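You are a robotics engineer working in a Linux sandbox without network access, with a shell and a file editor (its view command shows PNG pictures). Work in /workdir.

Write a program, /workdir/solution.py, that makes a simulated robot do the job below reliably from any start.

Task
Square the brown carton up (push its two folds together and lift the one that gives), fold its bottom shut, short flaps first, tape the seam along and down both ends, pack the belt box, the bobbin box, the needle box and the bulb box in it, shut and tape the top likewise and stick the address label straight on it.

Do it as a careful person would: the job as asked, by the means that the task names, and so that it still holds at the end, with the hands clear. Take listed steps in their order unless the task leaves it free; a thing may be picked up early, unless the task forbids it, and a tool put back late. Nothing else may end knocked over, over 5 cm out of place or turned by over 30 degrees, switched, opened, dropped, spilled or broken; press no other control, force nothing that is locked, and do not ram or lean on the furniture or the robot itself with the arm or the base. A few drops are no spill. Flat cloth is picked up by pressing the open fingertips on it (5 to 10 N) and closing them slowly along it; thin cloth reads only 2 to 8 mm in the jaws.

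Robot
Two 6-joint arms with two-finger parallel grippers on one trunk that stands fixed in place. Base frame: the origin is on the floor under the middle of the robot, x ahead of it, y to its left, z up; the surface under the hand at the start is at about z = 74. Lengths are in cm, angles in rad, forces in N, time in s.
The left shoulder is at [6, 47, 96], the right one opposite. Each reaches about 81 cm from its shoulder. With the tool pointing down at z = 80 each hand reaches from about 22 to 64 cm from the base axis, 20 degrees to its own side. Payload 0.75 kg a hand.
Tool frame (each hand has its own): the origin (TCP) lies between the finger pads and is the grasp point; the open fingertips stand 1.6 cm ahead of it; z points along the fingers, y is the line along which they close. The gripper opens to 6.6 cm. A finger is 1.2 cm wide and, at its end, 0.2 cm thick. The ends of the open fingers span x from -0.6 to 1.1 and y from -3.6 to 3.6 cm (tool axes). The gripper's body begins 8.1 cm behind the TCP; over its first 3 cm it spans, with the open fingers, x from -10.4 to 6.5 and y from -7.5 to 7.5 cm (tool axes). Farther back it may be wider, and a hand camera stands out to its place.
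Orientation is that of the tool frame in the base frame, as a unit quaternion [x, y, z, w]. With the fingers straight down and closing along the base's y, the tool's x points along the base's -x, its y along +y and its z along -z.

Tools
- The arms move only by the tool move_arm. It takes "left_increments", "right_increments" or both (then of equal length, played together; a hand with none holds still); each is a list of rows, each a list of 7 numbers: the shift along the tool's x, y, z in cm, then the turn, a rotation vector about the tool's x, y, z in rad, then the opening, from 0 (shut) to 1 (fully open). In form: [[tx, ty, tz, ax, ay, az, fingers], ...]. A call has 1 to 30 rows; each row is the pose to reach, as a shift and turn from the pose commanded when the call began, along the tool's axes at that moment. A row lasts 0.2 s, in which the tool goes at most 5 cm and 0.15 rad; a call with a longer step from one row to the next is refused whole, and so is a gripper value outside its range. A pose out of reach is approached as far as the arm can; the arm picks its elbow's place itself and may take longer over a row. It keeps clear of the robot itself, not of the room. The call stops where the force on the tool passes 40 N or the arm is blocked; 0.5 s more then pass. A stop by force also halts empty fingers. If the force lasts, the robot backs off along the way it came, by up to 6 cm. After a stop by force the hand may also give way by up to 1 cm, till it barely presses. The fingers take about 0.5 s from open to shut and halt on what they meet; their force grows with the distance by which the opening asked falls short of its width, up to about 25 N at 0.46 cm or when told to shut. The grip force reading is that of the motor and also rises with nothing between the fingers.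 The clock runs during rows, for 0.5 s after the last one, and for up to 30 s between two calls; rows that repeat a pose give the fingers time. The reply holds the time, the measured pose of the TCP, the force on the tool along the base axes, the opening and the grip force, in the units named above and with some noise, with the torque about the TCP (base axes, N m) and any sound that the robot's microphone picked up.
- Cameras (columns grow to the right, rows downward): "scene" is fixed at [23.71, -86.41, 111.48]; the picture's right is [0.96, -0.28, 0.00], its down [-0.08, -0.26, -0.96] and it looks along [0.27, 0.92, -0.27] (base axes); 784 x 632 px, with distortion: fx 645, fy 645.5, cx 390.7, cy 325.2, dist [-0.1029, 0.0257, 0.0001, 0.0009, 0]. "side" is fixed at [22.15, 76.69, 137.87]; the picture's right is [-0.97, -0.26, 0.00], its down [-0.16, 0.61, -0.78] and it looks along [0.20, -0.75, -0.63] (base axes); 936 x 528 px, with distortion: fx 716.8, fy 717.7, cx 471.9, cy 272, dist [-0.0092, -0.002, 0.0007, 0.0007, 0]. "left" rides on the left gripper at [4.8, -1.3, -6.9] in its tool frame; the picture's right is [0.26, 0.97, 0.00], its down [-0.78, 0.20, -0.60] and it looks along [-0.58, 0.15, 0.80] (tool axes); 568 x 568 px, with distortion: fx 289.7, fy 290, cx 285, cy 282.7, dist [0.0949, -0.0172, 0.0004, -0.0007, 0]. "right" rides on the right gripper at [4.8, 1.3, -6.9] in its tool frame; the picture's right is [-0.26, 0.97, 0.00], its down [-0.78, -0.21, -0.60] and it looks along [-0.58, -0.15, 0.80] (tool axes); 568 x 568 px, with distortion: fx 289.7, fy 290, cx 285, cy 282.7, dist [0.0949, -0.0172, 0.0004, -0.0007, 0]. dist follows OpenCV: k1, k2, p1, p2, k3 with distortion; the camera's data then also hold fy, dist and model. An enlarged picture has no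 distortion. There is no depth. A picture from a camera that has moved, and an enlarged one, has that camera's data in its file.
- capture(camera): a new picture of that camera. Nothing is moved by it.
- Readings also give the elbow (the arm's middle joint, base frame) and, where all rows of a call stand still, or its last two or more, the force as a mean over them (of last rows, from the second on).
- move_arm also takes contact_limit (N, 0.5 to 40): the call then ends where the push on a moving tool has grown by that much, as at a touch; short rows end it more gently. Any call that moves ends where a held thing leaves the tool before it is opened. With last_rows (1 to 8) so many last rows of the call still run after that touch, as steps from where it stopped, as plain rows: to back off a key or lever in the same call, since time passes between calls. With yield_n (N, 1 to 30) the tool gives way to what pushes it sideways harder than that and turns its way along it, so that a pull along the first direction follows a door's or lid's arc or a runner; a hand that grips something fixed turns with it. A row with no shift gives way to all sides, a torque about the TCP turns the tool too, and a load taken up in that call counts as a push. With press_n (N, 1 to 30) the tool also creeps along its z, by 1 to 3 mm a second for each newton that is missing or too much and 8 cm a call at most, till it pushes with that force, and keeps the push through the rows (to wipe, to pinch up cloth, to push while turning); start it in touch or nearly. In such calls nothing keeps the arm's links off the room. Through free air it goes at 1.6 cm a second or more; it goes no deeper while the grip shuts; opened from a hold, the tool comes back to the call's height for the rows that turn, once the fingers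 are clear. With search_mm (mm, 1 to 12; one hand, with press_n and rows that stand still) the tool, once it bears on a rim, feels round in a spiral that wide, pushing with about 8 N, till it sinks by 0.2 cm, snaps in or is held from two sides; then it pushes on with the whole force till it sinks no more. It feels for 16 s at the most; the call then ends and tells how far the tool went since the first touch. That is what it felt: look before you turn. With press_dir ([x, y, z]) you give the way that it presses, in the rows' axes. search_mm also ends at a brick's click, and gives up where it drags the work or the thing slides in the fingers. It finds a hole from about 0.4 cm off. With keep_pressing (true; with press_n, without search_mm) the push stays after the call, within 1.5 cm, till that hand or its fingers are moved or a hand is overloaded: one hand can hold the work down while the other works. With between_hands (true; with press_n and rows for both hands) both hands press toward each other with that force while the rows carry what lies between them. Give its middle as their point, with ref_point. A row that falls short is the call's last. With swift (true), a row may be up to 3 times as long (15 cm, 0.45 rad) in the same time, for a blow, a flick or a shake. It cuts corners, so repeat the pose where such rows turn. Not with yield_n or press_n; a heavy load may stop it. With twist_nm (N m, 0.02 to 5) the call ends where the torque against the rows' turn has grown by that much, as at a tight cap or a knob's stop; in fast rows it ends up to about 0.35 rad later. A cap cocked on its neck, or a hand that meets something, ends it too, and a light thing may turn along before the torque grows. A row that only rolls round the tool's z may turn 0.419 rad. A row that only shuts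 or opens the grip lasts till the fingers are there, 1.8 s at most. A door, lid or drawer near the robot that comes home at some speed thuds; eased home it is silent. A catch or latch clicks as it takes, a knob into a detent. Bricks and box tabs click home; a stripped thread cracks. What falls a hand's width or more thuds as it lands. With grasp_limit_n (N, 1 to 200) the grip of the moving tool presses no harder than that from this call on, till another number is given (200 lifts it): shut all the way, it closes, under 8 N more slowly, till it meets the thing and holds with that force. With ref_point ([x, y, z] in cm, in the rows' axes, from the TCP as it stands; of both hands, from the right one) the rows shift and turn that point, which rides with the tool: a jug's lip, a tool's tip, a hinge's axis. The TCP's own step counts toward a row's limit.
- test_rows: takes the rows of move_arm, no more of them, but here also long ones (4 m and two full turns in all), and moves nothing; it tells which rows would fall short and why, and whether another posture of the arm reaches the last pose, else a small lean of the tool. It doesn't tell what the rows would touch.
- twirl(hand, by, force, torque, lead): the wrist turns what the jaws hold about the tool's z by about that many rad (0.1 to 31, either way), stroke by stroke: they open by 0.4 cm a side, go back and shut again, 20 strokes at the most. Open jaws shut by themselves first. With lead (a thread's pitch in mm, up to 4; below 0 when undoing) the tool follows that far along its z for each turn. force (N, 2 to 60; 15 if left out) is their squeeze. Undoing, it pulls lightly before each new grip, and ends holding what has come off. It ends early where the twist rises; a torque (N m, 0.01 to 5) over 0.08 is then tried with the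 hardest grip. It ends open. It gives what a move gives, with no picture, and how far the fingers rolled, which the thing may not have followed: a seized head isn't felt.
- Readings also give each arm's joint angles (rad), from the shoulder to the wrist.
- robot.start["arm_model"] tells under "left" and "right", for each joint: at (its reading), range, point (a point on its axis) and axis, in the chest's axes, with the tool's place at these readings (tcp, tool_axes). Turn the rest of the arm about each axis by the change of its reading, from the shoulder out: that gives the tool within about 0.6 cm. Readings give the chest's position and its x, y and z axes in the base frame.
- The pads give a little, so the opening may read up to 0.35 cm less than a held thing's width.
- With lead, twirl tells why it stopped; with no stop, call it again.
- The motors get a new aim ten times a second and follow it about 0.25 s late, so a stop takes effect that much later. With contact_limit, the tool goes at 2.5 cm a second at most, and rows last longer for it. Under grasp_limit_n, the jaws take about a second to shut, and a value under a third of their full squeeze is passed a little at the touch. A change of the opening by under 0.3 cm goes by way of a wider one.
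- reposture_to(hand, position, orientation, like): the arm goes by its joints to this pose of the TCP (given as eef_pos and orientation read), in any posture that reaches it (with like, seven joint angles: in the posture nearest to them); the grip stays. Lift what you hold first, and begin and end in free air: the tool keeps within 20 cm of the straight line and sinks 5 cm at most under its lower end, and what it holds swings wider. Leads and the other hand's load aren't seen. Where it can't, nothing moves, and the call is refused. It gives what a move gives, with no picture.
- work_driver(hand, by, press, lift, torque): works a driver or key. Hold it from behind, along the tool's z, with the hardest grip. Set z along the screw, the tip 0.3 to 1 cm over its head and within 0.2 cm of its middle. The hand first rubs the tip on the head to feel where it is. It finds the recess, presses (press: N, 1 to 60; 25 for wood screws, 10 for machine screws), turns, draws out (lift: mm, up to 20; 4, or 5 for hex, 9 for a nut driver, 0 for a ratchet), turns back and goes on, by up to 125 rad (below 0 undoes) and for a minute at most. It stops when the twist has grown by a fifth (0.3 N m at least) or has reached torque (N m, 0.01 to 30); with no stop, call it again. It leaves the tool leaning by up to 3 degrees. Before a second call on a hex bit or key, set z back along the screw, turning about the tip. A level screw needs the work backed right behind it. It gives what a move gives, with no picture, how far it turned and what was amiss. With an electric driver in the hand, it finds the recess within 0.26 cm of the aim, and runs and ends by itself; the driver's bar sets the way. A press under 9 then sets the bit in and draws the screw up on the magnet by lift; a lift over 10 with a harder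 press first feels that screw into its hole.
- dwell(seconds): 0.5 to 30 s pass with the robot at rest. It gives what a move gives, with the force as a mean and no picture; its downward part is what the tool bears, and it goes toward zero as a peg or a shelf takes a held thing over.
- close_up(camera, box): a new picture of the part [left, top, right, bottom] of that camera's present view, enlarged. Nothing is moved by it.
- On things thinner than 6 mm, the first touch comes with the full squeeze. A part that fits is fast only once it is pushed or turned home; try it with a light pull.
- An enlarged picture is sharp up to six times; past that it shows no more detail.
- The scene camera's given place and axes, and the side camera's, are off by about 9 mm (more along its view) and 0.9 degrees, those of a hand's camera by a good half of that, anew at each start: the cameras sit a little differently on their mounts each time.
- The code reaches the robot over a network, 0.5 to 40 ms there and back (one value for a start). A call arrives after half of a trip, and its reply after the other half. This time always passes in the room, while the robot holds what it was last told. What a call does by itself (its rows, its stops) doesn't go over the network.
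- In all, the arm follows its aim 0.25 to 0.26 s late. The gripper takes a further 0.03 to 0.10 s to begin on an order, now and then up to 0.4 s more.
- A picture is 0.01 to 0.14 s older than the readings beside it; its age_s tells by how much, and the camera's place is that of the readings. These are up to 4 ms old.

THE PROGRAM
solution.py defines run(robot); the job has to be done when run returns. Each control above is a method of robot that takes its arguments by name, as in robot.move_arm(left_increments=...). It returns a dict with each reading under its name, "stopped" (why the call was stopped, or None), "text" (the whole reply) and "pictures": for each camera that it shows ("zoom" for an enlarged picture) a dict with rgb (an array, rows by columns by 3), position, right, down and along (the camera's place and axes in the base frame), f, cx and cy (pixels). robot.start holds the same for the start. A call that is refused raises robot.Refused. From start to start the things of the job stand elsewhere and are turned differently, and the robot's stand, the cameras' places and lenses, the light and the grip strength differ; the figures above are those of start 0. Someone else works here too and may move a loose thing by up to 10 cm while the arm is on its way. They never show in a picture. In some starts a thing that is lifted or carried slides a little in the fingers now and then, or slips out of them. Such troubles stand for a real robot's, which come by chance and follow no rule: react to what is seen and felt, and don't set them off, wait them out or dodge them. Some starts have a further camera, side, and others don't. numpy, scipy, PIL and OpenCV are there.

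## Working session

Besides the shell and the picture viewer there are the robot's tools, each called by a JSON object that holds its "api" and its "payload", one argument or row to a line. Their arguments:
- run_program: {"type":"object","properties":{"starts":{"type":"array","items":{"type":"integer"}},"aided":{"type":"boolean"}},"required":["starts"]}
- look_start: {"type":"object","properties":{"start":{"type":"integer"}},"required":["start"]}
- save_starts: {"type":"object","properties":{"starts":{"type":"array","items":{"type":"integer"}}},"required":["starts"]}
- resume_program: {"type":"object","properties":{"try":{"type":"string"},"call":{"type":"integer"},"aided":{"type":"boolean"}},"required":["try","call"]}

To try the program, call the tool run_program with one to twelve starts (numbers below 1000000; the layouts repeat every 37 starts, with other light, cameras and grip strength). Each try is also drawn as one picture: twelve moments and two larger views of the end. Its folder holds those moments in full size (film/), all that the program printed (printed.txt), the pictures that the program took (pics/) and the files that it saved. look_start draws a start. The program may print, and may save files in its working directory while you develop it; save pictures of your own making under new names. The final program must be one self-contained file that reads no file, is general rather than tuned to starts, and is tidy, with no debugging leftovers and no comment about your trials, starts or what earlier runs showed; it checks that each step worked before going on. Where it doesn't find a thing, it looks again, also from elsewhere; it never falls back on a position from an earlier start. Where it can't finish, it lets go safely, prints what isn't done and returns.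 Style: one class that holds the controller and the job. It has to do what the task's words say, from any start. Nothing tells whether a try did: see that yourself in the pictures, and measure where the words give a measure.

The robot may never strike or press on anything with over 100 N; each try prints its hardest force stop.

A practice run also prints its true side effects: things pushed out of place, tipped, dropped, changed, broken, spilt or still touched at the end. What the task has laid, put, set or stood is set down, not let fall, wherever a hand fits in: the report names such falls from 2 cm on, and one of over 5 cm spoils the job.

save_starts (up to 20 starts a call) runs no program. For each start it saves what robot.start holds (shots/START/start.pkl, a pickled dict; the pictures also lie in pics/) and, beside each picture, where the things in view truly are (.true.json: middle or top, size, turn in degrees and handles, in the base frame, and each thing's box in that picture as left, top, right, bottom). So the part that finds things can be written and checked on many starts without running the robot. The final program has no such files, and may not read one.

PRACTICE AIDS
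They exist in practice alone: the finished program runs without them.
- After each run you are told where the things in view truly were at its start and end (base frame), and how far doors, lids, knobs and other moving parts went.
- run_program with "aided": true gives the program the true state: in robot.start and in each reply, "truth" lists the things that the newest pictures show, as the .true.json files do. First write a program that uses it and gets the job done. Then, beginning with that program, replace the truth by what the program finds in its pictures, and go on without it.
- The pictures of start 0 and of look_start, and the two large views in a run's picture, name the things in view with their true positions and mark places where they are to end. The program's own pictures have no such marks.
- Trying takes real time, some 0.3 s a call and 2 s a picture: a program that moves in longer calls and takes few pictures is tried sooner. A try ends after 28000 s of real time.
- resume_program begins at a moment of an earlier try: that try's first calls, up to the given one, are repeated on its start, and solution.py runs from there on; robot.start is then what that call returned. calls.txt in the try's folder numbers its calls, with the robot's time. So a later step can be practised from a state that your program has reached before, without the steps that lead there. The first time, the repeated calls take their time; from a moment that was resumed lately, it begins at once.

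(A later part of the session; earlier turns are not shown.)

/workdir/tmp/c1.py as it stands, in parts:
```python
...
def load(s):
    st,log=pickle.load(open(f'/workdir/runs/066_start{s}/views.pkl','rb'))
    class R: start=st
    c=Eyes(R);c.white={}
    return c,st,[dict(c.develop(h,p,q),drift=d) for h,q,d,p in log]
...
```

```bash
cd /workdir; sed -n 480,980p lib/job.py
```

```text
        raise Stuck("the carton does not stay square")

    def slide_way(self, h, K, goal, lifted=True):
        """A pinch on a short flap, from above it to where the carton is set down."""
        s, steps = OWN[h], [(0, 4.5), (0, 0), *[(share, 0.8 * lifted) for share in np.linspace(0, 1, 5)], (1, -0.2), (1, 4.5)]
        ways = [[inv(K) @ shift(blend(K, goal, share), Z * z) @ tip([s * HALF[SHORT], 0, HINGE[SHORT] + 4.5], axes(-Z + Y * s * np.tan(rad(slant)), X * roll))
                 for share, z in steps] for slant in (10, 22, 35, 0, -12) for roll in (-s, s)]
        return self.pick_way(h, K, ways, ignore=("arm", "carton"), opening=0.55)

    def slide(self, goal):
        """Takes the open carton by its short flaps and carries it just over the table; where only one hand reaches, that drags it."""
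        for attempt in range(7):
            K = self.carton()
            if span(K, goal, 1.3, 0.08) < 1:
                return
            hands = [h for h in HANDS if self.slide_way(h, K, K)[1] > -1] or HANDS
            shares = (1, 0.7, 0.5, 0.3) if len(hands) == 2 else (0.4, 0.2)
            stop = self.best([blend(K, goal, share) for share in shares], *[lambda T, h=h: self.slide_way(h, K, T)[1] for h in hands], enough=0.6)[0]
            K, ways = self.line_up(K, lambda h, K: self.slide_way(h, K, stop, len(hands) - 1), self.find_standing, dict.fromkeys(hands, 0.55))
            ways = {h: list(K @ np.array(way)) for h, way in ways.items()}
            self.move(**{h: ways[h][:2] for h in hands}, speed=6)
            self.move(grip=dict.fromkeys(hands, 0), hold=2, grasp_limit_n=200)
            self.lift("carton", BOARD, **{h: ways[h][1:-1] for h in hands})
            self.move(**{h: ways[h][2:-1] for h in hands}, speed=7, turn=0.45, hold=1)
            self.mark("carried")
            self.release(**dict.fromkeys(hands, 0.55))
            self.move(**{h: ways[h][-1] for h in hands})
            self.find_standing(stop)
        raise Stuck("the carton does not get to its place")

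    # ---- shutting and taping

    def short_way(self, h, K):
        ways = [[shift(on_short_flap(h, 0, slant, 1.8), Z * z) for z in (2.8, 0)] + [on_short_flap(h, a, slant) for a in SHORT_STEPS]
                for slant in (9, 13, 17)]
        return self.pick_way(h, K, ways, ignore=("arm", "carton"), opening=0)

    def long_way(self, h, K):
        start = self.upper[LONG]
        way = [on_long_flap(h, K, start, gap) for gap in (4, 2)] + [on_long_flap(h, K, a) for a in np.linspace(start, 90, 8)]
        return self.pick_way(h, K, [list(inv(K) @ np.array(way))], ignore=("arm", "carton"), opening=0)

    def tape_room(self, K):
        way = [K @ gun_at(*at) @ inv(GUN_HELD) for at in TAPE_WAY]
        return min(self.rate(RIGHT, way, ("arm", "carton", "gun"), opening=0.3, load=gun_spheres(GUN_HELD)),
                   self.rate(LEFT, [beside_seam(K, 3), beside_seam(K)], ("arm", "carton"), opening=0))

    def work_place(self):
        """Where the hands can shut and tape the carton."""
        K = self.carton()
        places = [shift(T, Z * self.level) for T in nearby([38.5, -9, 145], np.arange(-4.5, 7, 1.5), np.arange(-6, 17, 1.5), np.arange(-15, 26, 5))]
        closed = standing_carton(90, (90, 90), 90)
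        goal, room = self.best(places, self.tape_room, lambda T: self.label_grip(T, self.around(T, closed))[1] + 0.3 if self.feet else np.inf, *[lambda T, h=h, way=way: way(h, T)[1] for h in HANDS for way in (self.short_way, self.long_way)], lambda T: self.hold_way(LEFT, T)[1],
                               lambda T: min(self.room_for(placed(blend(K, T, s), standing_carton(90, self.upper, self.feet))) for s in (0.5, 1)),
                               *[lambda T, h=h: self.slide_way(h, T, T)[1] for h in HANDS], enough=1.3)
        self.say("work at", goal[:2, 3], heading(goal), room)
        return goal

    def to_work(self):
        self.slide(self.work_place())

    def fold(self, K, kind, ways, angles, force):
        """Both hands shut their fingers and follow their ways, pushing two flaps through these angles."""
        self.move(**{h: K @ ways[h][0] for h in HANDS}, grip={LEFT: 0, RIGHT: 0}, hold=1)
        pushes = {h: [self.push(h, K @ T, -(K @ flap(kind, OWN[h] * (1 - 2 * kind), a))[:3, 1] * np.interp(a, [angles[0], 40 + angles[0] / 2, angles[-1]], [0, 2, force]))
                      for T, a in zip(ways[h][2:], angles)] for h in HANDS}
        self.move(**{h: [K @ ways[h][1]] + pushes[h] for h in HANDS}, speed=6, hold=1)
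        short = max(self.tip_at(h)[2] - apply(K @ ways[h][-1], Z * TIP)[2] for h in HANDS)
        self.say("fold short by", short)
        return short < 1.6

    def fold_short_flaps(self):
        """Presses both short flaps deep into the carton and holds them there, so that they spring back to level."""
        K, ways = self.line_up(self.carton(), self.short_way, self.find_standing, {LEFT: 0.7, RIGHT: 0.7})
        self.fold(K, SHORT, ways, SHORT_STEPS, 3.5)
        self.mark("short 155")
        self.call("dwell", seconds=20)
        self.move(**{h: [shift(K @ ways[h][i], Z * z) for i, z in ((-2, 0), (-3, 0.3), (-5, 0.8), (-7, 1), (-8, 6))] for h in HANDS})
        self.expect_flaps(90, self.upper[LONG])
        self.mark("short free")

    def fold_long_flaps(self):
        """Shuts both long flaps and holds them, so that they spring back to a low roof only."""
        K, ways = self.line_up(self.carton(), self.long_way, self.find_standing, {LEFT: 0.7, RIGHT: 0.7})
        if not self.fold(K, LONG, ways, np.linspace(self.upper[LONG], 90, 8), 7):
            raise Stuck("they do not go down")
        self.mark("long 90")
        self.call("dwell", seconds=20)
        self.move(**{h: [on_long_flap(h, K, a, gap) for a, gap in ((90, 0.3), (70, 0.5), (50, 1), (45, 3))] for h in HANDS})
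        self.expect_flaps(90, ROOF)
        self.mark("long free")

    def gun_way(self, h, G):
        """From above the handle down to it; the hand is turned a little where its wrist would be at its stop."""
        ways = [[shift(GUN_GRIP, Z * z) @ pose(np.zeros(3), rot(Z * rad(turn))) for z in (9, 0, 21)] for turn in (0, 2, -2, 4, -4, 6, -6, 8, -8)]
        return self.best(ways, lambda way: self.rate(h, G @ np.array(way), ("arm", "gun", "table"), opening=0.8), enough=0.2)

    def take_gun(self):
        """Lifts the gun by its handle; it swings down in the jaws till the handle's end rests against the palm."""
        x = self.places["tape gun"]
        G, ways = self.line_up(frame(x[:2], x[2], GUN_HEIGHT), self.gun_way,
                               lambda: self.find_gun([self.look(RIGHT)], self.places["tape gun"], (12, 12, 30)), {RIGHT: 0.8})
        P = G @ self.gun_way(RIGHT, G)[0][1]
        if self.gun_home is None or span(G, self.gun_home, 3.5, 0.25) > 1:
            self.gun_home = G
        self.move(right=[shift(P, Z * 6), shift(P, Z * 2.5)])
        self.creep(RIGHT, shift(P, Z * 1.2), P)
        self.move(grip={RIGHT: 0}, hold=3, grasp_limit_n=200)
        self.mark("gun grip")
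        self.lift("tape gun", GUN_WIDTH, right=[P])
        self.way_back, self.gun_out, self.held = {}, True, GUN_HELD
        self.forget("gun")
        self.move(right=shift(P, Z * 21), speed=6, hold=4)
        self.load[RIGHT] = gun_spheres(self.held)
        self.mark("gun up")
        if not self.has_gun():
            raise Stuck("it slipped from the jaws")

    def has_gun(self):
        return self.gun_out and self.gap(RIGHT) > GUN_WIDTH - 0.8

    def hold_way(self, h, K):
        ways = [[astride(np.eye(4), height, pitch, turn) for height in (7, 0)] for turn in (0, -8, 8) for pitch in (52, 58)]
        return self.pick_way(h, K, ways, ignore=("arm", "carton"), opening=1)

    def hold_flaps(self):
        """Presses both long flaps down with the open left fingers."""
        K, ways = self.line_up(self.carton(), self.hold_way, self.find_standing, {LEFT: 1.0})
        above, down = K @ np.array(ways[LEFT])
        self.move(left=[above] + [self.push(LEFT, blend(above, down, s), -force * Z) for s, force in ((0.55, 1), (1, 10), (1, 16))], speed=5, hold=2)
        self.expect_flaps(90, 90)
        self.mark("held")
        self.say("held at", self.tip_at(LEFT)[2] - self.level - TOP)
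        if self.tip_at(LEFT)[2] > self.level + TOP + 1.6:
            raise Stuck("the flaps do not go down")

    def sight_gun(self):
        """Measures with the left camera how the gun sits in the right jaws."""
        view = self.look(LEFT)
        view["pose"] = inv(self.at(RIGHT)) @ view["pose"]

        def held(x):
            return pose(x[:3], rot(rad(x[3:]))) @ GUN_HELD

        x, tally = fit_outline([view, dict(view, colour="red", part=1)], lambda x: placed(held(x), GUN_BODY), np.zeros(6),
                               [0.6, 0.1, 0.6, 2, 8, 2], "red or orange", reaches=(40, 24, 14, 8, 5, 4))
        self.held = held(x)
        self.load[RIGHT] = gun_spheres(self.held)
        self.say("gun", x, tally.tolist())

    def roll(self, K, *steps, speed=4):
        """Leads the roller through steps of place, height, the gun's angle, and the push along the seam and down."""
        return self.move(right=[self.push(RIGHT, K @ gun_at(along, height, angle) @ inv(self.held), K[:3, 0] * ahead - Z * down, apply(self.held, ROLLER))
                                for along, height, angle, ahead, down in (np.r_[step, 0, 0][:5] for step in steps)], speed=speed, turn=0.4)

    def lay(self, K, rips, approach, stroke, retreat):
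        """Rolls a stretch of tape on; where the roll is not heard to unwind, it goes over it again a little to one side."""
        for side in (0, 0.9, -0.9, 1.7, -1.7):
            T = K @ pose(Y * side)
            if approach:
                self.roll(T, *approach, speed=7)
                self.settle(RIGHT)
            self.mark("approach")
            self.heard = []
            self.roll(T, *stroke)
            self.mark("stroke")
            if self.heard.count("rip") >= rips:
                return T
            self.say("no rips at", side, stroke[0])
            self.roll(T, *retreat)
        if approach:
            self.roll(K, *approach)
        self.roll(K, *stroke)
        return K

    def tape(self):
        """Rolls the tape up the far end, along the seam and down the near end, and cuts it."""
        K, wall, top = self.carton(), END + ROLLER_RADIUS, ROLLER_RADIUS
        self.travel(RIGHT, K @ gun_at(-15, 2.5, -10) @ inv(self.held), pace=0.6, margin=1)
        self.sight_gun()
        self.lay(K, 1, [(-15.5, 0, -15), (-15, -5, -20)], [(-wall, -5, -20, 2), (-wall, -5, -20, 6), (-wall, -0.5, -20, 6), (-wall, 0.5, -20, 4)],
                 [(-wall, 0.5, -20), (-15, 0.5, -20)])
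        self.roll(K, (-wall, 1, -20), (-wall - 0.3, top + 1.3, -10), (-10.5, top + 1.3, 0))
        self.sight_gun()
        T = self.lay(K, 2, [(-10.5, top + 1.2, 0)], [(-10.5, top, 0, 0, 8), (-2.5, top, 6, 1, 8), (-2.5, top, 6, 0, 8)],
                     [(-2.5, top + 1.5, 6), (-10.5, top + 1.5, 0)])
        self.move(left=shift(self.goal(LEFT), Z * 7))
        self.travel(LEFT, beside_seam(K, 3), opening=0, margin=1)
        self.move(left=self.push(LEFT, beside_seam(K), -12 * Z), speed=5)
        T = self.lay(T, 2, [], [(-2.5, top, 8, 0, 8), (10.3, top, 42, 1, 8), (11.8, top, 45, 1, 6)],
                     [(11.5, top + 1.5, 45), (-2.5, top + 1.5, 8)])
        self.roll(T, (wall, top + 0.3, 48), (wall + 1.2, top, 55))
        self.lay(T, 1, [(wall + 1.2, -0.4, 57)], [(wall, -0.4, 57, -6.5), (wall, -5.5, 57, -6.5, 1)], [(wall + 1.2, -5.5, 57)])
        self.heard = []
        self.roll(K, (wall, -6, 50), (wall + 2, -6.5, 30), (18, -5, 22), speed=6)
        for at in ((19, 1, 15), (19, 5, 10), (22, 5, 10)):
            if "snap" not in self.heard:
                self.roll(K, at, speed=6)
        self.mark("cut")
        self.move(left=shift(self.goal(LEFT), Z * 7))

    def return_gun(self):
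        """Sets the gun's head down where it lay and lowers the handle, which swings back in the jaws."""
        if not self.has_gun():
            return
        G = self.gun_home @ pose(-X)
        R, pad = (G @ self.gun_way(RIGHT, G)[0][1])[:3, :3], np.array([0, 0, 1.0])
        sag = np.arcsin(-(R @ self.held[:3, 0])[2])
        grips = [apply(turn_about(G, apply(G, GUN_NOSE), G[:3, 1] * a) @ inv(self.held), pad) for a in np.linspace(sag, 0, 6)]
        arc = [pose(np.maximum(p - R @ pad, [-99, -99, TABLE + TIP + 0.6]), R) for p in grips]
        self.travel(RIGHT, shift(arc[0], Z * 4), pace=0.6, margin=1)
        self.settle(RIGHT)
        self.mark("over its place")
        self.move(right=arc, speed=5, hold=1)
        self.mark("laid")
        self.release(right=0.8)
        self.gun_out = False
        self.move(right=shift(arc[-1], Z * 10))
        self.find_gun([self.look(RIGHT)], np.r_[G[:2, 3], heading(G)], (6, 6, 20))

    def check_tape(self):
        """Looks at both ends and along the seam: everywhere the colour must differ from that of the board beside it."""
        def blueness(view, F, along, across):
            uv = project(view, apply(F, np.array(grid(along + np.linspace(-0.5, 0.5, 5), across, (0,)))[:, :3]))
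            red, _, blue = view["rgb"][tuple(uv[sample(view["hidden"], uv, 1, 0) == 0].round().astype(int).T[::-1])].T
            return np.median(blue / (red + 1.0)) if len(red) > 10 else np.nan

        self.park(LEFT)
        K = self.find_standing()
        faces = [(h, K @ pose([OWN[h] * END, 0, TOP - 2.7], axes(X * OWN[h], Y)), (-1.3, 1.3)) for h in (RIGHT, LEFT)]
        for h, F, bare in faces + [(LEFT, K @ pose(Z * TOP), np.linspace(-9.7, 9.7, 7))]:
            views = []
            while len(bare):
                if len(views) == 3:
                    raise Stuck("a stretch of the seam is bare")
                views.append(self.look_from(h, apply(F, [np.mean(bare), 0, 0]), 29, views, F[:3, 2]))
                bare = [spot for spot in bare if not abs(blueness(views[-1], F, spot, np.linspace(-1.3, 1.3, 6))
                                                         - blueness(views[-1], F, spot, np.r_[-6:-3.9:0.5, 4:6.1:0.5])) > 0.08]

    # ---- turning over and packing

    def turning_way(self, K, goal, height, sense, lag=0):
        """The poses of the carton's middle from upside down to upright, each with the angle by which the hand has turned."""
        start, end = (shift(T, Z * (CLASP - T[2, 3])) for T in (K, goal))
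        high = frame([np.clip(goal[0, 3], 35.5, 40), goal[1, 3]], 180, height)
        steps = ([(start, 0)] + [(blend(shift(start, Z * 3), high, s), 0) for s in (0, 0.33, 0.67)] + [(high, a) for a in range(0, 180, 15)]
                 + [(T, 180 + lag) for T in (high, blend(high, shift(end, Z * 3), 0.5), shift(end, Z * 3), shift(end, -Z * 0.3))])
        return [(T @ pose(np.zeros(3), rot(Y * rad(a * sense))), a) for T, a in steps]

    def clasp_way(self, h, steps):
        """From beside a long wall to it and along with the carton."""
        ways = [[on_wall(h, *steps[0], slant, 2.5)] + [on_wall(h, T, a, slant) for T, a in steps] + [on_wall(h, *steps[-1], slant, 2.5)]
                for slant in (0, 12, 24, 34)]
        return self.pick_way(h, np.eye(4), ways, ignore=("arm", "carton"), opening=float(h == LEFT))

    def packing_place(self):
        """Where the left hand can reach both the boxes and the inside of the upright carton."""
        places = [shift(T, Z * UPRIGHT) for T in nearby([36, -2, 185], np.arange(-6, 5, 2), np.arange(-10, 11, 2), np.arange(-20, 31, 10))]
        spread, grips = standing_carton(90, (0, SPREAD), 90), {name: self.box_grips(name) for name in BOXES}
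        goal, room = self.best(places, lambda K: self.room_for(placed(K, spread)) - 0.5,
                               *[lambda K, name=name: self.box_ways(name, K, grips[name], spread)[1] + 0.55 for name in BOXES],
                               *[lambda K, h=h: min(self.slide_way(h, K, K)[1], self.spread_way(h, K)[1]) for h in HANDS], enough=1.0)
        self.say("pack at", goal[:2, 3], heading(goal), room)
        return goal

    def sight_turn(self, T, parts):
        """By how many degrees the clasped carton is turned past the pose T."""
        view = self.look("scene")
        fits = [fit_outline([view], lambda x: placed(T @ pose(x[:3], rot(rad(x[3:]))), parts), [0, 0, 0, 0, angle, 0], [1, 1, 1, 4, 20, 4], "brown")
                for angle in (0, -30, 30, -60, 60)]
        x, tally = max(fits, key=lambda fit: fit[1][0] @ [2, -1])
        self.say("turn", x, tally)
        return x[4]

    def turn_over(self):
        """Lifts the carton between the open left and the shut right fingers and turns it upright."""
        goal, parts = self.packing_place(), placed(pose(Z * (UPSIDE_DOWN - CLASP)), standing_carton(90, (90, 90)))

        def plan(K, turns=((91, 1), (91, -1), (94, 1), (94, -1), (97, 1), (97, -1))):
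            return self.best(turns, lambda turn: min(self.room_for(placed(T, parts)) for T, a in self.turning_way(K, goal, *turn)[1:]) - 0.5,
                             *[lambda turn, h=h: self.clasp_way(h, self.turning_way(K, goal, *turn))[1] for h in HANDS])[0]

        def press(poses, force):
            self.move(**{h: [self.push(h, ways[h][i + 1], way[i][0][:3, 1] * OWN[h] * force) for i in poses] for h in HANDS}, hold=1)

        K, ways = self.line_up(self.carton(), lambda h, K: self.in_frame(K, *self.clasp_way(h, self.turning_way(K, goal, *plan(K)))),
                               self.find_standing, {LEFT: 1.0, RIGHT: 0.0})
        height, sense = plan(K)
        way = self.turning_way(K, goal, height, sense)
        ways = {h: self.clasp_way(h, way)[0] for h in HANDS}
        self.say("turn", height, sense)
        press([0], 0)
        press([0], 10)
        self.mark("clasped")
        press(range(1, len(way) - 3), 14)
        self.mark("turned")
        lag, upright = 0, way[-4][0]
        for attempt in range(2):
            behind = -sense * self.sight_turn(upright, parts)
            if abs(behind) < 12:
                break
            lag = self.best([lag + behind * share for share in (1, 0.7, 0.4, 0)],
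                            lambda lag: self.clasp_way(LEFT, self.turning_way(K, goal, height, sense, lag)[-4:])[1], enough=0.3)[0]
            way = self.turning_way(K, goal, height, sense, lag)[-4:]
            ways = {h: self.clasp_way(h, way)[0] for h in HANDS}
            press([0], 14)
            self.mark("caught up")
        press(range(len(way) - 3, len(way) - 1), 14)
        press([len(way) - 1], 7)
        self.mark("down")
        press([len(way) - 1], 0)
        self.move(**{h: [ways[h][-1], shift(ways[h][-1], Z * 3)] for h in HANDS})
        self.level, self.feet, self.upper = UPRIGHT, 90, (0, 0)
        self.find_standing(goal)

    def in_frame(self, T, way, room):
        return list(inv(T) @ np.array(way)), room

    def spread_way(self, h, K):
        steps = [(25, 4), (25, 0), (0, 0), (-25, 0), (-50, 0), (-75, 0), (-45, 0), (-15, 0), (-10, 6)]
        ways = [[tip(apply(flap(LONG, -OWN[h], angle), [0, -0.5, 5.5]) + Z * z, lean(90 * OWN[h] + turn, pitch)) for angle, z in steps]
                for pitch in (55, 62) for turn in (0, 15, -15)]
        return self.pick_way(h, K, ways, ignore=("arm", "carton"), opening=0)

    def spread_flaps(self):
        """Bends both long flaps outward to make room for the hand."""
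        for attempt in range(3):
            K, ways = self.line_up(self.carton(), self.spread_way, self.find_standing, {LEFT: 0.7, RIGHT: 0.7})
            ways = {h: list(K @ np.array(way)) for h, way in ways.items()}
            self.move(**{h: ways[h][0] for h in HANDS}, grip={LEFT: 0, RIGHT: 0}, hold=1)
            self.move(**{h: ways[h][1:6] for h in HANDS}, hold=10)
            self.mark("spread")
            self.move(**{h: ways[h][6:] for h in HANDS})
            self.expect_flaps(0, SPREAD)
            self.park(RIGHT)
            self.move(grip={LEFT: 1.0})
            self.find_standing()
            if self.places["carton"][[5, 7]].max() < SPREAD + 10:
                return
        raise Stuck("the carton's flaps do not stay spread")

    def box_grips(self, name):
        """The grips that have room at a box, each with its way down to it."""
        (length, width, height), x = BOXES[name][1], self.places[name]
        B = frame(x[:2], x[2], TRAY_FLOOR + height / 2)
        grips = [tip([offset, 0, height / 2 - 1.25], lean(0, pitch)) for offset in (0, 0.8, 1.6, -0.8) for pitch in (76, 70, 64, 83, 90)]
        options = [(grip, [shift(B @ frame((0, 0), turn) @ grip, Z * z) for z in (6, 3, 0)]) for grip in grips for turn in (0, 180, 172, 188)]
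        return [option for option in options if self.rate_pick(name, option[1], self.around(np.eye(4), {})) > -1.5]

    def rate_pick(self, name, way, solids):
        return self.rate(LEFT, way, ("arm", name), opening=(BOXES[name][1][1] + 1.6) / FULL_GAP, touch=("tray", "table"), solids=solids)

    def box_ways(self, name, K, grips, carton=None):
        """A grip, the way down to a box and the way down to its slot in the carton."""
        (length, width, height), (slot, floor) = BOXES[name][1], SLOTS[name]
        solids = self.solids if carton is None else self.around(K, carton)
        seat = pose([slot, 0, floor + height / 2 - UPRIGHT], rot(-Y * rad(7) * np.sign(slot)) @ rot(Z * np.pi / 2))
        options = ((grip, pick, [K @ shift(seat @ grip, [0, side, z]) for z in np.linspace(TABLE + 19.5 - floor, 0, 7)])
                   for side in (0, 0.6, 1.2) for grip, pick in grips)
        return self.best(options, lambda o: self.rate(LEFT, o[2], ("arm", *BOXES), opening=(width + 0.8) / FULL_GAP, solids=solids),
                         lambda o: self.rate_pick(name, o[1], solids), enough=0.8)

    def pack_box(self, name):
        length, width, height = BOXES[name][1]

        def find():
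            return self.find_box(name, self.glances(LEFT), self.places[name], (12, 12, 30))

        def choose(h, B):
            option, room = self.box_ways(name, self.carton(), self.box_grips(name))
            if option is None:
                raise Stuck("the hand has no room at it")
            return self.in_frame(B, option[1], room)

        self.line_up(find(), choose, find, {LEFT: 1.0})
        (grip, pick, place), room = self.box_ways(name, self.carton(), self.box_grips(name))
        self.say(name, "room", room, self.places[name])
        self.travel(LEFT, pick[0], margin=1)
        self.move(left=pick[1], grip={LEFT: min((width + 1.6) / FULL_GAP, 1)})
        self.creep(LEFT, blend(pick[1], pick[2], 0.6), pick[2])
        self.move(grip={LEFT: 0}, hold=4, grasp_limit_n=14)
        self.mark("gripped", [LEFT])
        self.lift(name, width, left=pick[::-1])
        self.forget(name)
        self.load[LEFT] = np.c_[apply(inv(grip), np.outer((-1, 0, 1), X * (length - width) / 2)), np.full(3, width / 2 + 0.3)]
        self.move(left=pick[0])
        self.travel(LEFT, place[0], margin=1.5)
        self.settle(LEFT)
        self.move(left=place[1:-1])
        self.creep(LEFT, blend(place[-2], place[-1], 0.6))
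        self.move(left=self.push(LEFT, place[-1], -2 * Z), speed=3, hold=1)
        if self.gap(LEFT) < width - 0.8:
            raise Stuck("it slipped from the jaws")
        self.release(left=(width + 0.6) / FULL_GAP)
        self.move(left=place[-2::-1], speed=12)
        self.move(grip={LEFT: 1.0})
        self.boxes("up")

    # ---- the label

    def peel_way(self, L, grip, solids=None):
        """From before the label's overhang to it, and up and back with it."""
        ways = [[label_at(BITE - LABEL[0] / 2 + ahead, z, pitch) @ grip for ahead, z in ((-4, 1), (-2.2, 0), (0, 0), (0, 0.8), (-1.5, 3), (-4, 11))]
                for pitch in (32, 38, 26, 44)]
        return self.pick_way(RIGHT, L, ways, 1.0, touch=("feeder",), opening=0.5, solids=solids)

    def label_way(self, K, grip, solids=None):
        """The way that lands the label's free end on the carton first, and then draws the fingers out from under it."""
        free = LABEL[0] - BITE
        steps = [(LABEL[0] / 2 - free * np.cos(a), free * np.sin(a) + z) for a, z in zip(rad([43, 43, 36, 24, 12, 7]), (3, 0, 0, 0, 0, 0))]
        ways = [[K @ LABEL_SPOT @ label_at(*step, pitch) @ grip for step in steps + [(-6, 1.8), (-8, 2.4), (-8, 6)]] for pitch in (32, 38, 44)]
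        return self.pick_way(RIGHT, np.eye(4), ways, 1.0, touch=("carton",), opening=0.2, solids=solids, load=np.zeros((0, 4)))

    def label_grip(self, K, solids=None):
        """The grip on the label that leaves the hand most room at both the feeder and the carton, and that room."""
        L = frame(self.places["address label"][:2], self.places["address label"][2], LABEL_HEIGHT)
        grips = [tip([BITE - LABEL[0] / 2, 0, 0], lean(turn, 0, roll)) for turn in (0, 12, -12, 24, -24, 36, -36) for roll in (90, -90)]
        return self.best(grips, lambda grip: self.peel_way(L, grip, solids)[1], lambda grip: self.label_way(K, grip, solids)[1], enough=1.0)

    def take_label(self):
        """Pinches the label's overhang and draws it off the feeder."""
        self.park(LEFT)
        x = self.places["address label"]
        above = self.look_from(RIGHT, [*x[:2], LABEL_HEIGHT])
        L = self.find_label([above, self.look("scene")], x, (12, 12, 30))
        grip = self.label_grip(self.carton())[0]
        L, ways = self.line_up(L, lambda h, L: self.peel_way(L, grip),
                               lambda: self.find_label([self.look(RIGHT), above], self.places["address label"], (12, 12, 30)), {RIGHT: 0.8})
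        way = list(L @ np.array(ways[RIGHT]))
        self.say("label", self.places["address label"], grip[:3, 2])
        self.move(right=way[1], grip={RIGHT: 0.45}, speed=5)
        self.creep(RIGHT, blend(way[1], way[2], 0.6), way[2])
        self.move(right=way[3], grip={RIGHT: 0}, speed=1.5, hold=3, grasp_limit_n=200)
        self.mark("label pinched")
        self.move(right=way[4:], speed=4)
        self.held = inv(grip)
        self.load[RIGHT] = np.c_[apply(self.held, [(x, y, -1 - x / 4) for x in (-4, 0, 4.5) for y in (-2.8, 2.8)]), np.full(6, 1.5)]
        self.mark("label up")

    def sight_label(self):
        """Measures with the left camera how the label sits in the right jaws."""
        T, views = self.at(RIGHT) @ self.held, []
        for attempt in range(3):
            views.append(self.look_from(LEFT, T[:3, 3], 26, views, T[:3, 2]))
            x, tally = fit_outline(views[-1:], lambda x: placed(T @ frame(x[:2], x[2]), hanging_label(x[3])), [0, 0, 0, 14], [0.7, 0.7, 6, 4], "white",
                                   reaches=(40, 24, 14, 8, 5, 4))
            self.say("label in hand", x, tally)
            if tally[0, 0] > max(0.65 * tally[0, 1], 20):
                self.held = self.held @ frame(x[:2], x[2])
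                return
        raise Stuck("the label is not in the jaws")

    def lay_label(self):
        """Lays the label on the carton's top, along the seam; the left hand holds the carton while the right one lets go."""
        self.travel(RIGHT, self.label_way(self.carton(), inv(self.held))[0][0], margin=1.5, pace=0.5)
        self.sight_label()
        self.load[RIGHT] = np.zeros((0, 4))
        K = self.find_standing()
        way = self.label_way(K, inv(self.held))[0]
        self.move(right=way[0], speed=4)
        self.settle(RIGHT)
        self.creep(RIGHT, *way[1:6])
        self.mark("label laid")
        pin = self.best([[beside_seam(K, z, along) for z in (3, 0)] for along in (-2, -5, 1, 3)],
                        lambda way: self.rate(LEFT, way, ("carton",), opening=0))[0]
        self.travel(LEFT, pin[0], opening=0, margin=1)
        self.move(left=self.push(LEFT, pin[1], -12 * Z), speed=5)
        self.release(right=0.18)
        self.move(right=way[6:], speed=3)
        self.mark("label free")
        self.move(left=shift(pin[0], Z * 3))
        self.park(LEFT)

    def press_label(self):
        """Finds the label on the carton and presses it on all over, with the open and with the shut fingers."""
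        spot = self.carton() @ LABEL_SPOT
        views = [self.look_from(RIGHT, spot[:3, 3]), self.look("scene")]
        x = self.find("address label", RIGHT, lambda: placed(pose(Z * (spot[2, 3] - LABEL_HEIGHT)), LABEL_SHAPE), "white",
                      np.r_[spot[:2, 3], heading(spot)], (6, 6, 30), views)
        spot = frame(x[:2], x[2], spot[2, 3])
        self.say("label off by", (inv(self.find_standing() @ LABEL_SPOT) @ spot)[:2, 3], heading(inv(self.carton() @ LABEL_SPOT) @ spot))
        rows = [[tip([along, 0, 1.2], lean(turn, pitch)) for along in np.linspace(-4.6, 4.6, 5)] for pitch in (65, 55, 75, 45) for turn in (0, 180)]
        dabs = spot @ np.array(self.pick_way(RIGHT, spot, rows, touch=("carton",), opening=0.75)[0])
        self.travel(RIGHT, shift(dabs[0], Z * 2), opening=0.75, margin=1.5)
        for opening, row in ((0.75, dabs), (0, dabs[::-1])):
            self.move(grip={RIGHT: opening}, hold=2)
            self.move(right=[P for T in row for P in (T, *(self.push(RIGHT, shift(T, -Z * 1.2), -force * Z) for force in (9, 10)), T)], speed=5)
        self.move(right=shift(dabs[0], Z * 5))
        self.park(RIGHT)
        self.mark("label stuck")

    def say(self, *words):
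        print(*words)
```

```bash
cd /workdir; cat lib/dj.py; cat dry.py; cat dryall.sh; cat solution.py; cat tmp/r1.py
```

```text
import pickle,os,glob,json,time,traceback,sys
from job import *
import see
np.set_printoptions(precision=1,suppress=True,linewidth=200)
INDEX='/workdir/runs/states.txt'
def draw(v,solids=None,colour=None):
    im=np.ascontiguousarray(v['rgb'][...,::-1]);im[v['hidden']]=im[v['hidden']]*.7
    if colour: im[cv2.Canny((colour_map(v,colour)>.5).astype(np.uint8)*255,50,100)>0]=(255,0,0)
    if solids: im[cv2.Canny(silhouette(v,corners(solids))*255,50,100)>0]=(0,255,0)
    return im
class Shell:
    def __init__(s,start): s.start=start
class DJ(Job):
    shoot=();loud=True;dry=False;edge=28
    def __init__(s,robot):
        if 'arm_model' in robot.start and robot.start.get('t',0)<1e-6:
            super().__init__(robot);s.n=0
        else:
            key=np.r_[robot.start['t']/20,robot.start['left_eef_pos'],robot.start['right_eef_pos']]
            rows=[json.loads(l) for l in open(INDEX)]
            row=min(rows[::-1],key=lambda r:np.abs(np.array(r[1])-key).sum());print('resume',row[0],np.abs(np.array(row[1])-key).sum().round(2))
            s.__dict__.update(pickle.load(open(row[0],'rb')));s.robot=robot;s.last=robot.start;s.limits[5]=-3.034,3.034
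        s.shots=[];s.truth={t['name']:t for t in robot.start.get('truth',[])};s.heard=[]
    heard=[]
    def save(s,name):
        d=lambda:{k:v for k,v in s.__dict__.items() if k not in('robot','shots','last','truth','shoot','loud','until','guns','watch','patience','quiet')}
        if s.dry: pickle.dump(d(),open(f'/workdir/tmp/dry/{s.tag}_last.pkl','wb'))
        else:
            if s.lastcall!='move_arm': s.call('dwell',seconds=.5)
            path=os.path.abspath(f's{s.n}.pkl');pickle.dump(d(),open(path,'wb'))
            key=np.r_[s.last['t']/20,s.last['left_eef_pos'],s.last['right_eef_pos']]
            open(INDEX,'a').write(json.dumps([path,key.tolist(),s.n])+'\n');print(f'== {s.done} {name} #{s.n}')
        if s.until and s.until in name: raise Done()
    def call(s,name,**kw):
        s.n+=1;s.lastcall=name;r=super().call(name,**kw)
        if r.get('pictures'):
            for t in r.get('truth',[]):s.truth[t['name']]=t
        if name=='move_arm':
            extra=[l for l in r['text'].split('\n') if not l.startswith(('left_','right_','chest','t:','stops so far')) and 'joints allow' not in l]
            if extra: print('   !',s.n,str(extra)[:150])
        return r
    def say(s,*w): print('  ',*[round(float(x),2) if isinstance(x,float) else x for x in w])
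    def force(s,h): return np.array(s.last[h+'_contact_force'])
    def mark(s,tag,hands=HANDS):
        if len(s.load[RIGHT]) and getattr(s,'guns',0): s.gun_truth(tag)
        elif s.loud: print(tag,'#%d'%s.n,*[f"{h[0]}: tip {s.tip_at(h)} err {s.at(h)[:3,3]-s.goal(h)[:3,3]} F {s.force(h).round(0)} g {s.gap(h)}" for h in hands])
        if s.shoot=='all' or tag in s.shoot: s.snap(tag)
    def boxes(s,tag):
        if not getattr(s,'watch',0) or s.dry: return
        s.truth={};s.look(LEFT);c=s.truth.get('brown carton inside')
        print(tag,s.n,'tip',s.tip_at(LEFT),c and c['top'][:2],*[f"{n[:3]}{t['centre']}t{t['tilt']}" for n in BOXES for t in [s.truth.get(n)] if t and t['centre'][1]<12])
    def gun_truth(s,tag):
        K=s.carton();v=s.look(RIGHT);vl=s.look(LEFT) if s.gap(LEFT)>4 else None;g=s.truth.get('red tape gun');T=s.at(RIGHT)
        est=apply(inv(K)@T@s.held,ROLLER)-Z*TOP
        if not g: print(tag,'roller est',est);return
        def G(x): return T@s.held@pose(x[:3],rot(x[3:]))
        def r(x): return np.r_[apply(G(x),[0,1.5,0])-g['centre'],apply(G(x),[-9.5,0,0])-g['handles'][0],(np.degrees(np.arccos(G(x)[2,2]))-g['tilt'])*.2,(np.abs(G(x)[2,:3])@[15.35,6.25,2.9]*2-np.diff(g['foot_top_z']))*.5,(inv(T)@G(x))[[0,2],1]*4]
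        Gt=G(least_squares(r,np.zeros(6)).x);c=s.truth.get('brown carton inside');Kt=K
        if c: Kt=frame(c['top'][:2],heading(K)+(c['yaw']-heading(K)+90)%180-90,s.level)
        s.true_held=inv(T)@K@inv(Kt)@Gt
        GUNS.append((tag,v,T,Gt,K,Kt,vl));pickle.dump(GUNS,open('guns.pkl','wb'))
        A=inv(Kt)@Gt;print(f'{tag:8s} #{s.n} roller est',est,'true',apply(A,ROLLER)-Z*TOP,'axis',np.degrees(A[[0,2],2]),'b %.0f'%np.degrees(np.arctan2(-A[0,0],-A[2,0])),'K',(inv(K)@Kt)[:2,3],'%.0f'%heading(inv(K)@Kt),'g',s.gap(RIGHT))
    def snap(s,tag,centre=None,size=24):
        if centre is None:
            centre=np.mean([T[:3,3] for n,(T,_) in s.solids.items() if n.startswith('carton')] or [np.r_[s.places['carton'][:2],82]],0)
        v=s.scene_view;uv=project(v,centre);r=size*v['focal'][0]/np.linalg.norm(v['pose'][:3,3]-centre)
        uv=np.clip(uv,[r,r*.85],[783-r,631-r*.85])
        s.truth={};im=s.call('close_up',camera='scene',box=[int(uv[0]-r),int(uv[1]-r*.85),int(uv[0]+r),int(uv[1]+r*.85)])['pictures']['zoom']['rgb']
        s.add(im[...,::-1],tag);s.show(tag)
    def sketch(s,v,solids,colour):
        if not s.dry: s.add(draw(v,solids,colour),'fit')
    def add(s,im,tag):
        im=np.ascontiguousarray(im);cv2.putText(im,f'{tag} #{s.n}',(8,34),0,im.shape[1]/600,(0,255,255),2);s.shots.append(im);cv2.imwrite(f'snap_{len(s.shots):02d}.jpg',im)
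    def develop(s,camera,picture):
        v=super().develop(camera,picture)
        if camera=='scene' and v['rgb'].shape[:2]==(632,784): s.scene_view={k:v[k] for k in('pose','focal','centre')}
        s.views=getattr(s,'views',[])[-0:0];VIEWS.append(v)
        return v
    def show(s,tag=''):
        o=[]
        for n,t in sorted(s.truth.items()):
            if 'now' in t:
                if abs(t['now'])>1.5 and n not in('brown carton back wall','brown carton left wall'): o.append(''.join(w[0] for w in n.split()[2:])+':%.0f'%t['now'])
            elif n=='brown carton':o.append(f"{t.get('centre')}y{t.get('yaw')}t{t.get('tilt')}")
        if o:print('   T',tag,' '.join(o))
    def sheet(s,cols=4,w=400):
        ims=[cv2.resize(i,(w,int(i.shape[0]*w/i.shape[1])),interpolation=cv2.INTER_AREA) for i in s.shots]
        if not ims:return
        H=max(i.shape[0] for i in ims);cols=min(cols,len(ims));M=np.zeros((H*((len(ims)+cols-1)//cols),cols*w,3),np.uint8)
        for k,i in enumerate(ims):M[k//cols*H:k//cols*H+i.shape[0],k%cols*w:k%cols*w+w]=i
        cv2.imwrite('sheet.jpg',M);cv2.imwrite('/workdir/tmp/m.png',M)
    def trouble(s,what):
        print('   at',s.n,[f'{x.name}:{x.lineno}' for x in traceback.extract_tb(sys.exc_info()[2])][1:])
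        if s.dry: raise Done()
        if hasattr(s,'scene_view'): s.snap('trouble');pickle.dump(VIEWS[-8:],open(f'trouble_{s.n}.pkl','wb'))
        s.troubles=getattr(s,'troubles',0)+1
        if s.troubles>s.patience: raise Done()
    patience=5;until=None
    def drive(s,until=None):
        t0=time.time();s.until=until;s.troubles=0;out=sys.stdout
        if s.quiet: sys.stdout=open('log.txt','w',buffering=1)
        try: s.work()
        except Done: pass
        except Exception: traceback.print_exc(file=sys.stdout);print('CRASH')
        finally:
            s.sheet();print('real %.0fs'%(time.time()-t0));sys.stdout=out
            if s.quiet: print(*[l[:170] for l in open('log.txt') if l.startswith(('Could','   at ','Not done','The carton','real','CRASH','   label off','   no rips'))],sep='')
    quiet=False
class Done(Exception): pass
VIEWS=[];GUNS=[]

class Dry(DJ):
    """offline: perfect tracking, things are where they are expected"""
    dry=True;loud=False
        s.__dict__.update(pickle.load(open(path,'rb')));s.shots=[];s.truth={};s.worst={};s.limits[5]=-3.034,3.034;s.last={};s.robot=Shell(0);s.robot.Refused=KeyboardInterrupt;s.done=s.done or 1;s.call('dwell');s.tag=os.path.basename(path)[:2]
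    def call(s,name,**kw):
        s.n+=1;s.last=dict(s.last,t=0,stopped=None,text='');s.heard=['rip']*5+['snap']
        for h in HANDS:
            q=np.zeros(7);q[JOINTS]=s.aim[h]-s.offset[h];s.last[h+'_joint angles']=q;T=s.fk(h,q[JOINTS]);s.last[h+'_eef_pos']=T[:3,3];s.last[h+'_orientation']=Rotation.from_matrix(T[:3,:3]).as_quat()
            s.last[h+'_finger_gap']=s.opening[h]*6.6
        return s.last
    def look(s,camera,*a): return {'rgb':np.zeros((2,2,3)),'camera':camera,'pose':s.at(camera)@s.mount[camera] if camera in HANDS else s.scene_view['pose']}
    def find(s,name,h,shape,colour,guess,leeway,views,least=0):
        s.places[name]=np.array(guess,float);return s.places[name]
    def mark(s,tag,hands=HANDS):
        g={h[0]+':'+k:round(float(v[0]),1) for h in HANDS for k,v in s.gaps(h,s.aim[h],('carton','table')).items() if v[0]<.3}
        if g and 'grip' not in tag and tag!='bent': print('   tight',tag,g)
    def sheet(s): pass
    def sight_gun(s): pass
    def sight_turn(s,*a): return 0
    def sight_label(s): T=s.at(RIGHT)@s.held;s.look_from(LEFT,T[:3,3],26,facing=T[:3,2])
    def check_tape(s): s.park(LEFT)
    def lift(s,*a,**k): pass
    def has_gun(s): return s.gun_out
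    def gap(s,h): return 6.6
    def fold(s,*a): super().fold(*a);return True
    def add(s,*a): pass
    def tips_apart(s): return 38.0 if s.tip_at(RIGHT)[2]<78 else 35.0
    def say(s,*w):
        if s.loud: print('  ',*[round(x,1) if isinstance(x,float) else x for x in w])
    def why(s,h,way,ignore=('arm',),**o):
        Q=s.ik(h,np.array(way));lee=s.leeway(h,Q)
        if lee.min()<=0:
            i=int(lee.argmin());return f'reach[{i}] q={np.round(Q[i],2).tolist()}'
        j=np.abs(np.diff(Q,axis=0)).max() if len(Q)>1 else 0
        g={k:(float(v.min()),int(v.argmin())) for k,v in s.gaps(h,Q,ignore,**o).items()}
        return f'lee {8*lee.min():.1f} q5min {Q[:,4].min():.2f} jump {j:.1f} '+' '.join(f'{k}[{i}]:{v:.1f}' for k,(v,i) in sorted(g.items(),key=lambda e:e[1][0])[:2])
import sys; sys.path.insert(0,'/workdir/lib')
from dj import *
import job
job.locate=lambda views,shape,colour,guess,leeway,least=0: np.array(guess,float)+np.eye(len(guess))[-2]*9
paths=sys.argv[1:] or sorted(glob.glob('/workdir/tmp/surveys/*.pkl'))
for p in paths:
    print('##',p.split('/')[-1],end=' ');c=Dry(p);c.loud=len(paths)<8;c.drive(os.environ.get('UNTIL'))
#!/bin/bash
cd /workdir; export OMP_NUM_THREADS=1 OPENBLAS_NUM_THREADS=1
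L=${@:-$(ls tmp/surveys | sed 's/.pkl//')}
mkdir -p tmp/dry; echo $L | tr ' ' '\n' | xargs -P2 -I{} sh -c 'python dry.py tmp/surveys/{}.pkl > tmp/dry/{}.txt 2>&1'
for i in $L; do echo "$i $(grep -E 'Could not|   at |Error|tight|real' tmp/dry/$i.txt | tr -s ' ' | tr '\n' '|' | cut -c1-260)"; done
import sys; sys.path.insert(0,'/workdir/lib')
from dj import *
def run(robot):
    c=DJ(robot);c.guns=0;c.watch=1;c.loud=True;c.shoot='all';c.patience=3;c.quiet=True
    c.drive()
import sys; sys.path.insert(0,'/workdir/lib')
from dj import *
c=Dry('/workdir/tmp/surveys/02.pkl')
def stretch(h,T):
    T=np.array(T);return 60.3-np.linalg.norm(T[...,:3,3]-HAND_LENGTH*T[...,:3,2]-c.shoulder[h],axis=-1)
print(TAPE_WAY)
for lv in (86.6,79.3):
  for p in [(38.5,-9,145),(38.5,-9,140),(38.5,-9,150),(37,-11,145),(37,-11,150),(38.5,-13,150),(38.5,-13,155),(36,-14,148)]:
    K=frame(p[:2],p[2],lv);way=np.array([K@gun_at(*a)@inv(GUN_HELD) for a in TAPE_WAY]);Q=c.ik(RIGHT,way)
    c.upper=(0,0);c.level=lv
    sw=[[on_short_flap(LEFT,a,sl) for a in SHORT_STEPS] for sl in (9,17)]
    print(lv,p,'R',stretch(RIGHT,way),'q5 %.2f %.2f'%(np.nanmin(Q[:,4]),np.nanmax(Q[:,4])),'| L short %.1f %.1f'%tuple(stretch(LEFT,K@np.array(w)).min() for w in sw),
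      'long %.1f'%stretch(LEFT,[on_long_flap(LEFT,K,a) for a in (0,45,90)]).min(),'hold %.1f'%stretch(LEFT,astride(K,7,52,0)),'side %.1f'%stretch(LEFT,beside_seam(K,3)),'slide %.1f'%stretch(LEFT,K@np.array(c.slide_way(LEFT,K,K)[0])).min(),
      'plat %.1f'%c.gaps(RIGHT,Q[np.isfinite(Q).all(1)],opening=.3,load=gun_spheres(GUN_HELD))['platform'].min())
```

```bash
cd /workdir; ls runs/095_start4 | head -80 | tr '\n' ' '; python - <<'E'
import json,glob
f=sorted(glob.glob('shots/*/pics/*scene*.true.json'))[0]
for t in json.load(open(f)) if isinstance(json.load(open(f)),list) else json.load(open(f))['things']:
    print(str(t)[:330])
E
```

```text
calls.txt film film.png log.txt pics printed.txt s145.pkl s168.pkl s189.pkl s221.pkl s236.pkl s251.pkl s264.pkl s273.pkl s311.pkl s323.pkl s356.pkl s365.pkl s394.pkl s403.pkl s441.pkl s453.pkl s464.pkl s509.pkl s538.pkl s56.pkl s565.pkl s589.pkl s618.pkl s641.pkl s659.pkl s674.pkl s688.pkl s701.pkl s708.pkl s773.pkl s784.pkl s83.pkl sheet.jpg snap_01.jpg snap_02.jpg snap_03.jpg snap_04.jpg snap_05.jpg snap_06.jpg snap_07.jpg snap_08.jpg snap_09.jpg snap_10.jpg snap_11.jpg snap_12.jpg snap_13.jpg snap_14.jpg snap_15.jpg snap_16.jpg snap_17.jpg snap_18.jpg snap_19.jpg snap_20.jpg snap_21.jpg snap_22.jpg snap_23.jpg snap_24.jpg snap_25.jpg snap_26.jpg snap_27.jpg snap_28.jpg snap_29.jpg snap_30.jpg snap_31.jpg snap_32.jpg snap_33.jpg snap_34.jpg snap_35.jpg snap_36.jpg snap_37.jpg snap_38.jpg snap_39.jpg snap_40.jpg snap_41.jpg {'name': 'brown carton', 'centre': [46.5, 1.4, 74.2], 'size': [22.0, 10.1, 0.4], 'yaw': -87.0, 'tilt': 0, 'foot_top_z': [74.0, 74.3]}
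{'name': 'belt box', 'centre': [52.2, 27.6, 75.9], 'size': [11.0, 5.0, 3.0], 'yaw': -84.0, 'tilt': 0, 'foot_top_z': [74.4, 77.4], 'box': [347, 323, 392, 356]}
{'name': 'brown carton inside', 'top': [42.0, 1.1, 81.8], 'size': [20.8, 13.8], 'yaw': -87.0}
{'name': 'bobbin box', 'centre': [43.8, 26.5, 75.8], 'size': [9.5, 4.5, 2.8], 'yaw': -89.0, 'tilt': 0, 'foot_top_z': [74.4, 77.2], 'box': [309, 330, 343, 361]}
{'name': 'needle box', 'centre': [33.5, 30.6, 75.6], 'size': [7.0, 4.0, 2.4], 'yaw': 2.0, 'tilt': 0, 'foot_top_z': [74.4, 76.8], 'box': [248, 335, 288, 356]}
{'name': 'bulb box', 'centre': [34.1, 22.1, 76.1], 'size': [6.8, 3.4, 3.4], 'yaw': 7.0, 'tilt': 0, 'foot_top_z': [74.4, 77.8], 'box': [254, 342, 298, 370]}
{'name': 'address label', 'centre': [67.2, -27.2, 81.5], 'size': [7.6, 11.4, 0.0], 'yaw': -101.0, 'tilt': 0, 'foot_top_z': [81.4, 81.6], 'box': [550, 393, 669, 425]}
{'name': 'brown carton back bottom flap', 'centre': [38.5, -14.1, 75.1], 'handles': [[35.7, -17.8, 75.1]], 'moves': 'turns', 'axis': [0.06, -1.0, 0.0], 'pivot': [42.3, -13.9, 75.1], 'now': 0.0, 'shut_open': [90.0, 0.0], 'box': [298, 409, 402, 492]}
{'name': 'brown carton right bottom flap', 'centre': [39.0, -17.6, 74.4], 'handles': [[35.9, -15.4, 74.4]], 'moves': 'turns', 'axis': [-0.06, 1.0, -0.03], 'pivot': [42.9, -17.4, 74.4], 'now': -0.0, 'shut_open': [90.0, 0.0], 'box': [340, 480, 406, 495]}
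{'name': 'brown carton back wall', 'centre': [47.3, -13.6, 75.1], 'moves': 'turns', 'axis': [-1.0, -0.06, 0.0], 'pivot': [47.9, -24.6, 74.9], 'now': 178.0, 'shut_open': [90.0, 0.0], 'box': [349, 398, 486, 481]}
{'name': 'brown carton front bottom flap', 'centre': [37.6, 0.9, 74.2], 'handles': [[34.4, 4.2, 74.2]], 'moves': 'turns', 'axis': [-0.06, 1.0, 0.0], 'pivot': [41.4, 1.1, 74.2], 'now': 0.0, 'shut_open': [90.0, 0.0], 'box': [279, 386, 311, 443]}
{'name': 'brown carton right wall', 'centre': [47.5, -17.1, 74.4], 'moves': 'turns', 'axis': [-1.0, -0.06, 0.0], 'pivot': [47.1, -9.6, 74.3], 'now': 2.0, 'shut_open': [90.0, 0.0], 'box': [406, 467, 483, 484]}
{'name': 'brown carton left bottom flap', 'centre': [37.8, 4.4, 74.8], 'handles': [[35.0, 1.8, 74.9]], 'moves': 'turns', 'axis': [0.06, -1.0, 0.03], 'pivot': [41.6, 4.6, 74.8], 'now': 0.0, 'shut_open': [90.0, 0.0], 'box': [281, 378, 351, 416]}
{'name': 'order tray', 'centre': [42.3, 26.9, 74.6], 'size': [20.0, 30.0, 1.2], 'yaw': -86.0, 'tilt': 0, 'foot_top_z': [74.0, 75.2], 'box': [231, 330, 410, 381]}
{'name': 'brown carton left wall', 'centre': [46.3, 4.9, 74.8], 'moves': 'turns', 'axis': [-1.0, -0.06, 0.0], 'pivot': [46.7, -2.6, 74.9], 'now': 2.0, 'shut_open': [90.0, 0.0], 'box': [327, 371, 413, 408]}
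{'name': 'brown carton back top flap', 'centre': [56.2, -13.1, 75.1], 'handles': [[59.2, -12.9, 75.1]], 'moves': 'turns', 'axis': [-0.06, 1.0, 0.0], 'pivot': [52.4, -13.3, 75.1], 'now': 0.0, 'shut_open': [90.0, 0.0], 'box': [417, 393, 539, 465]}
```

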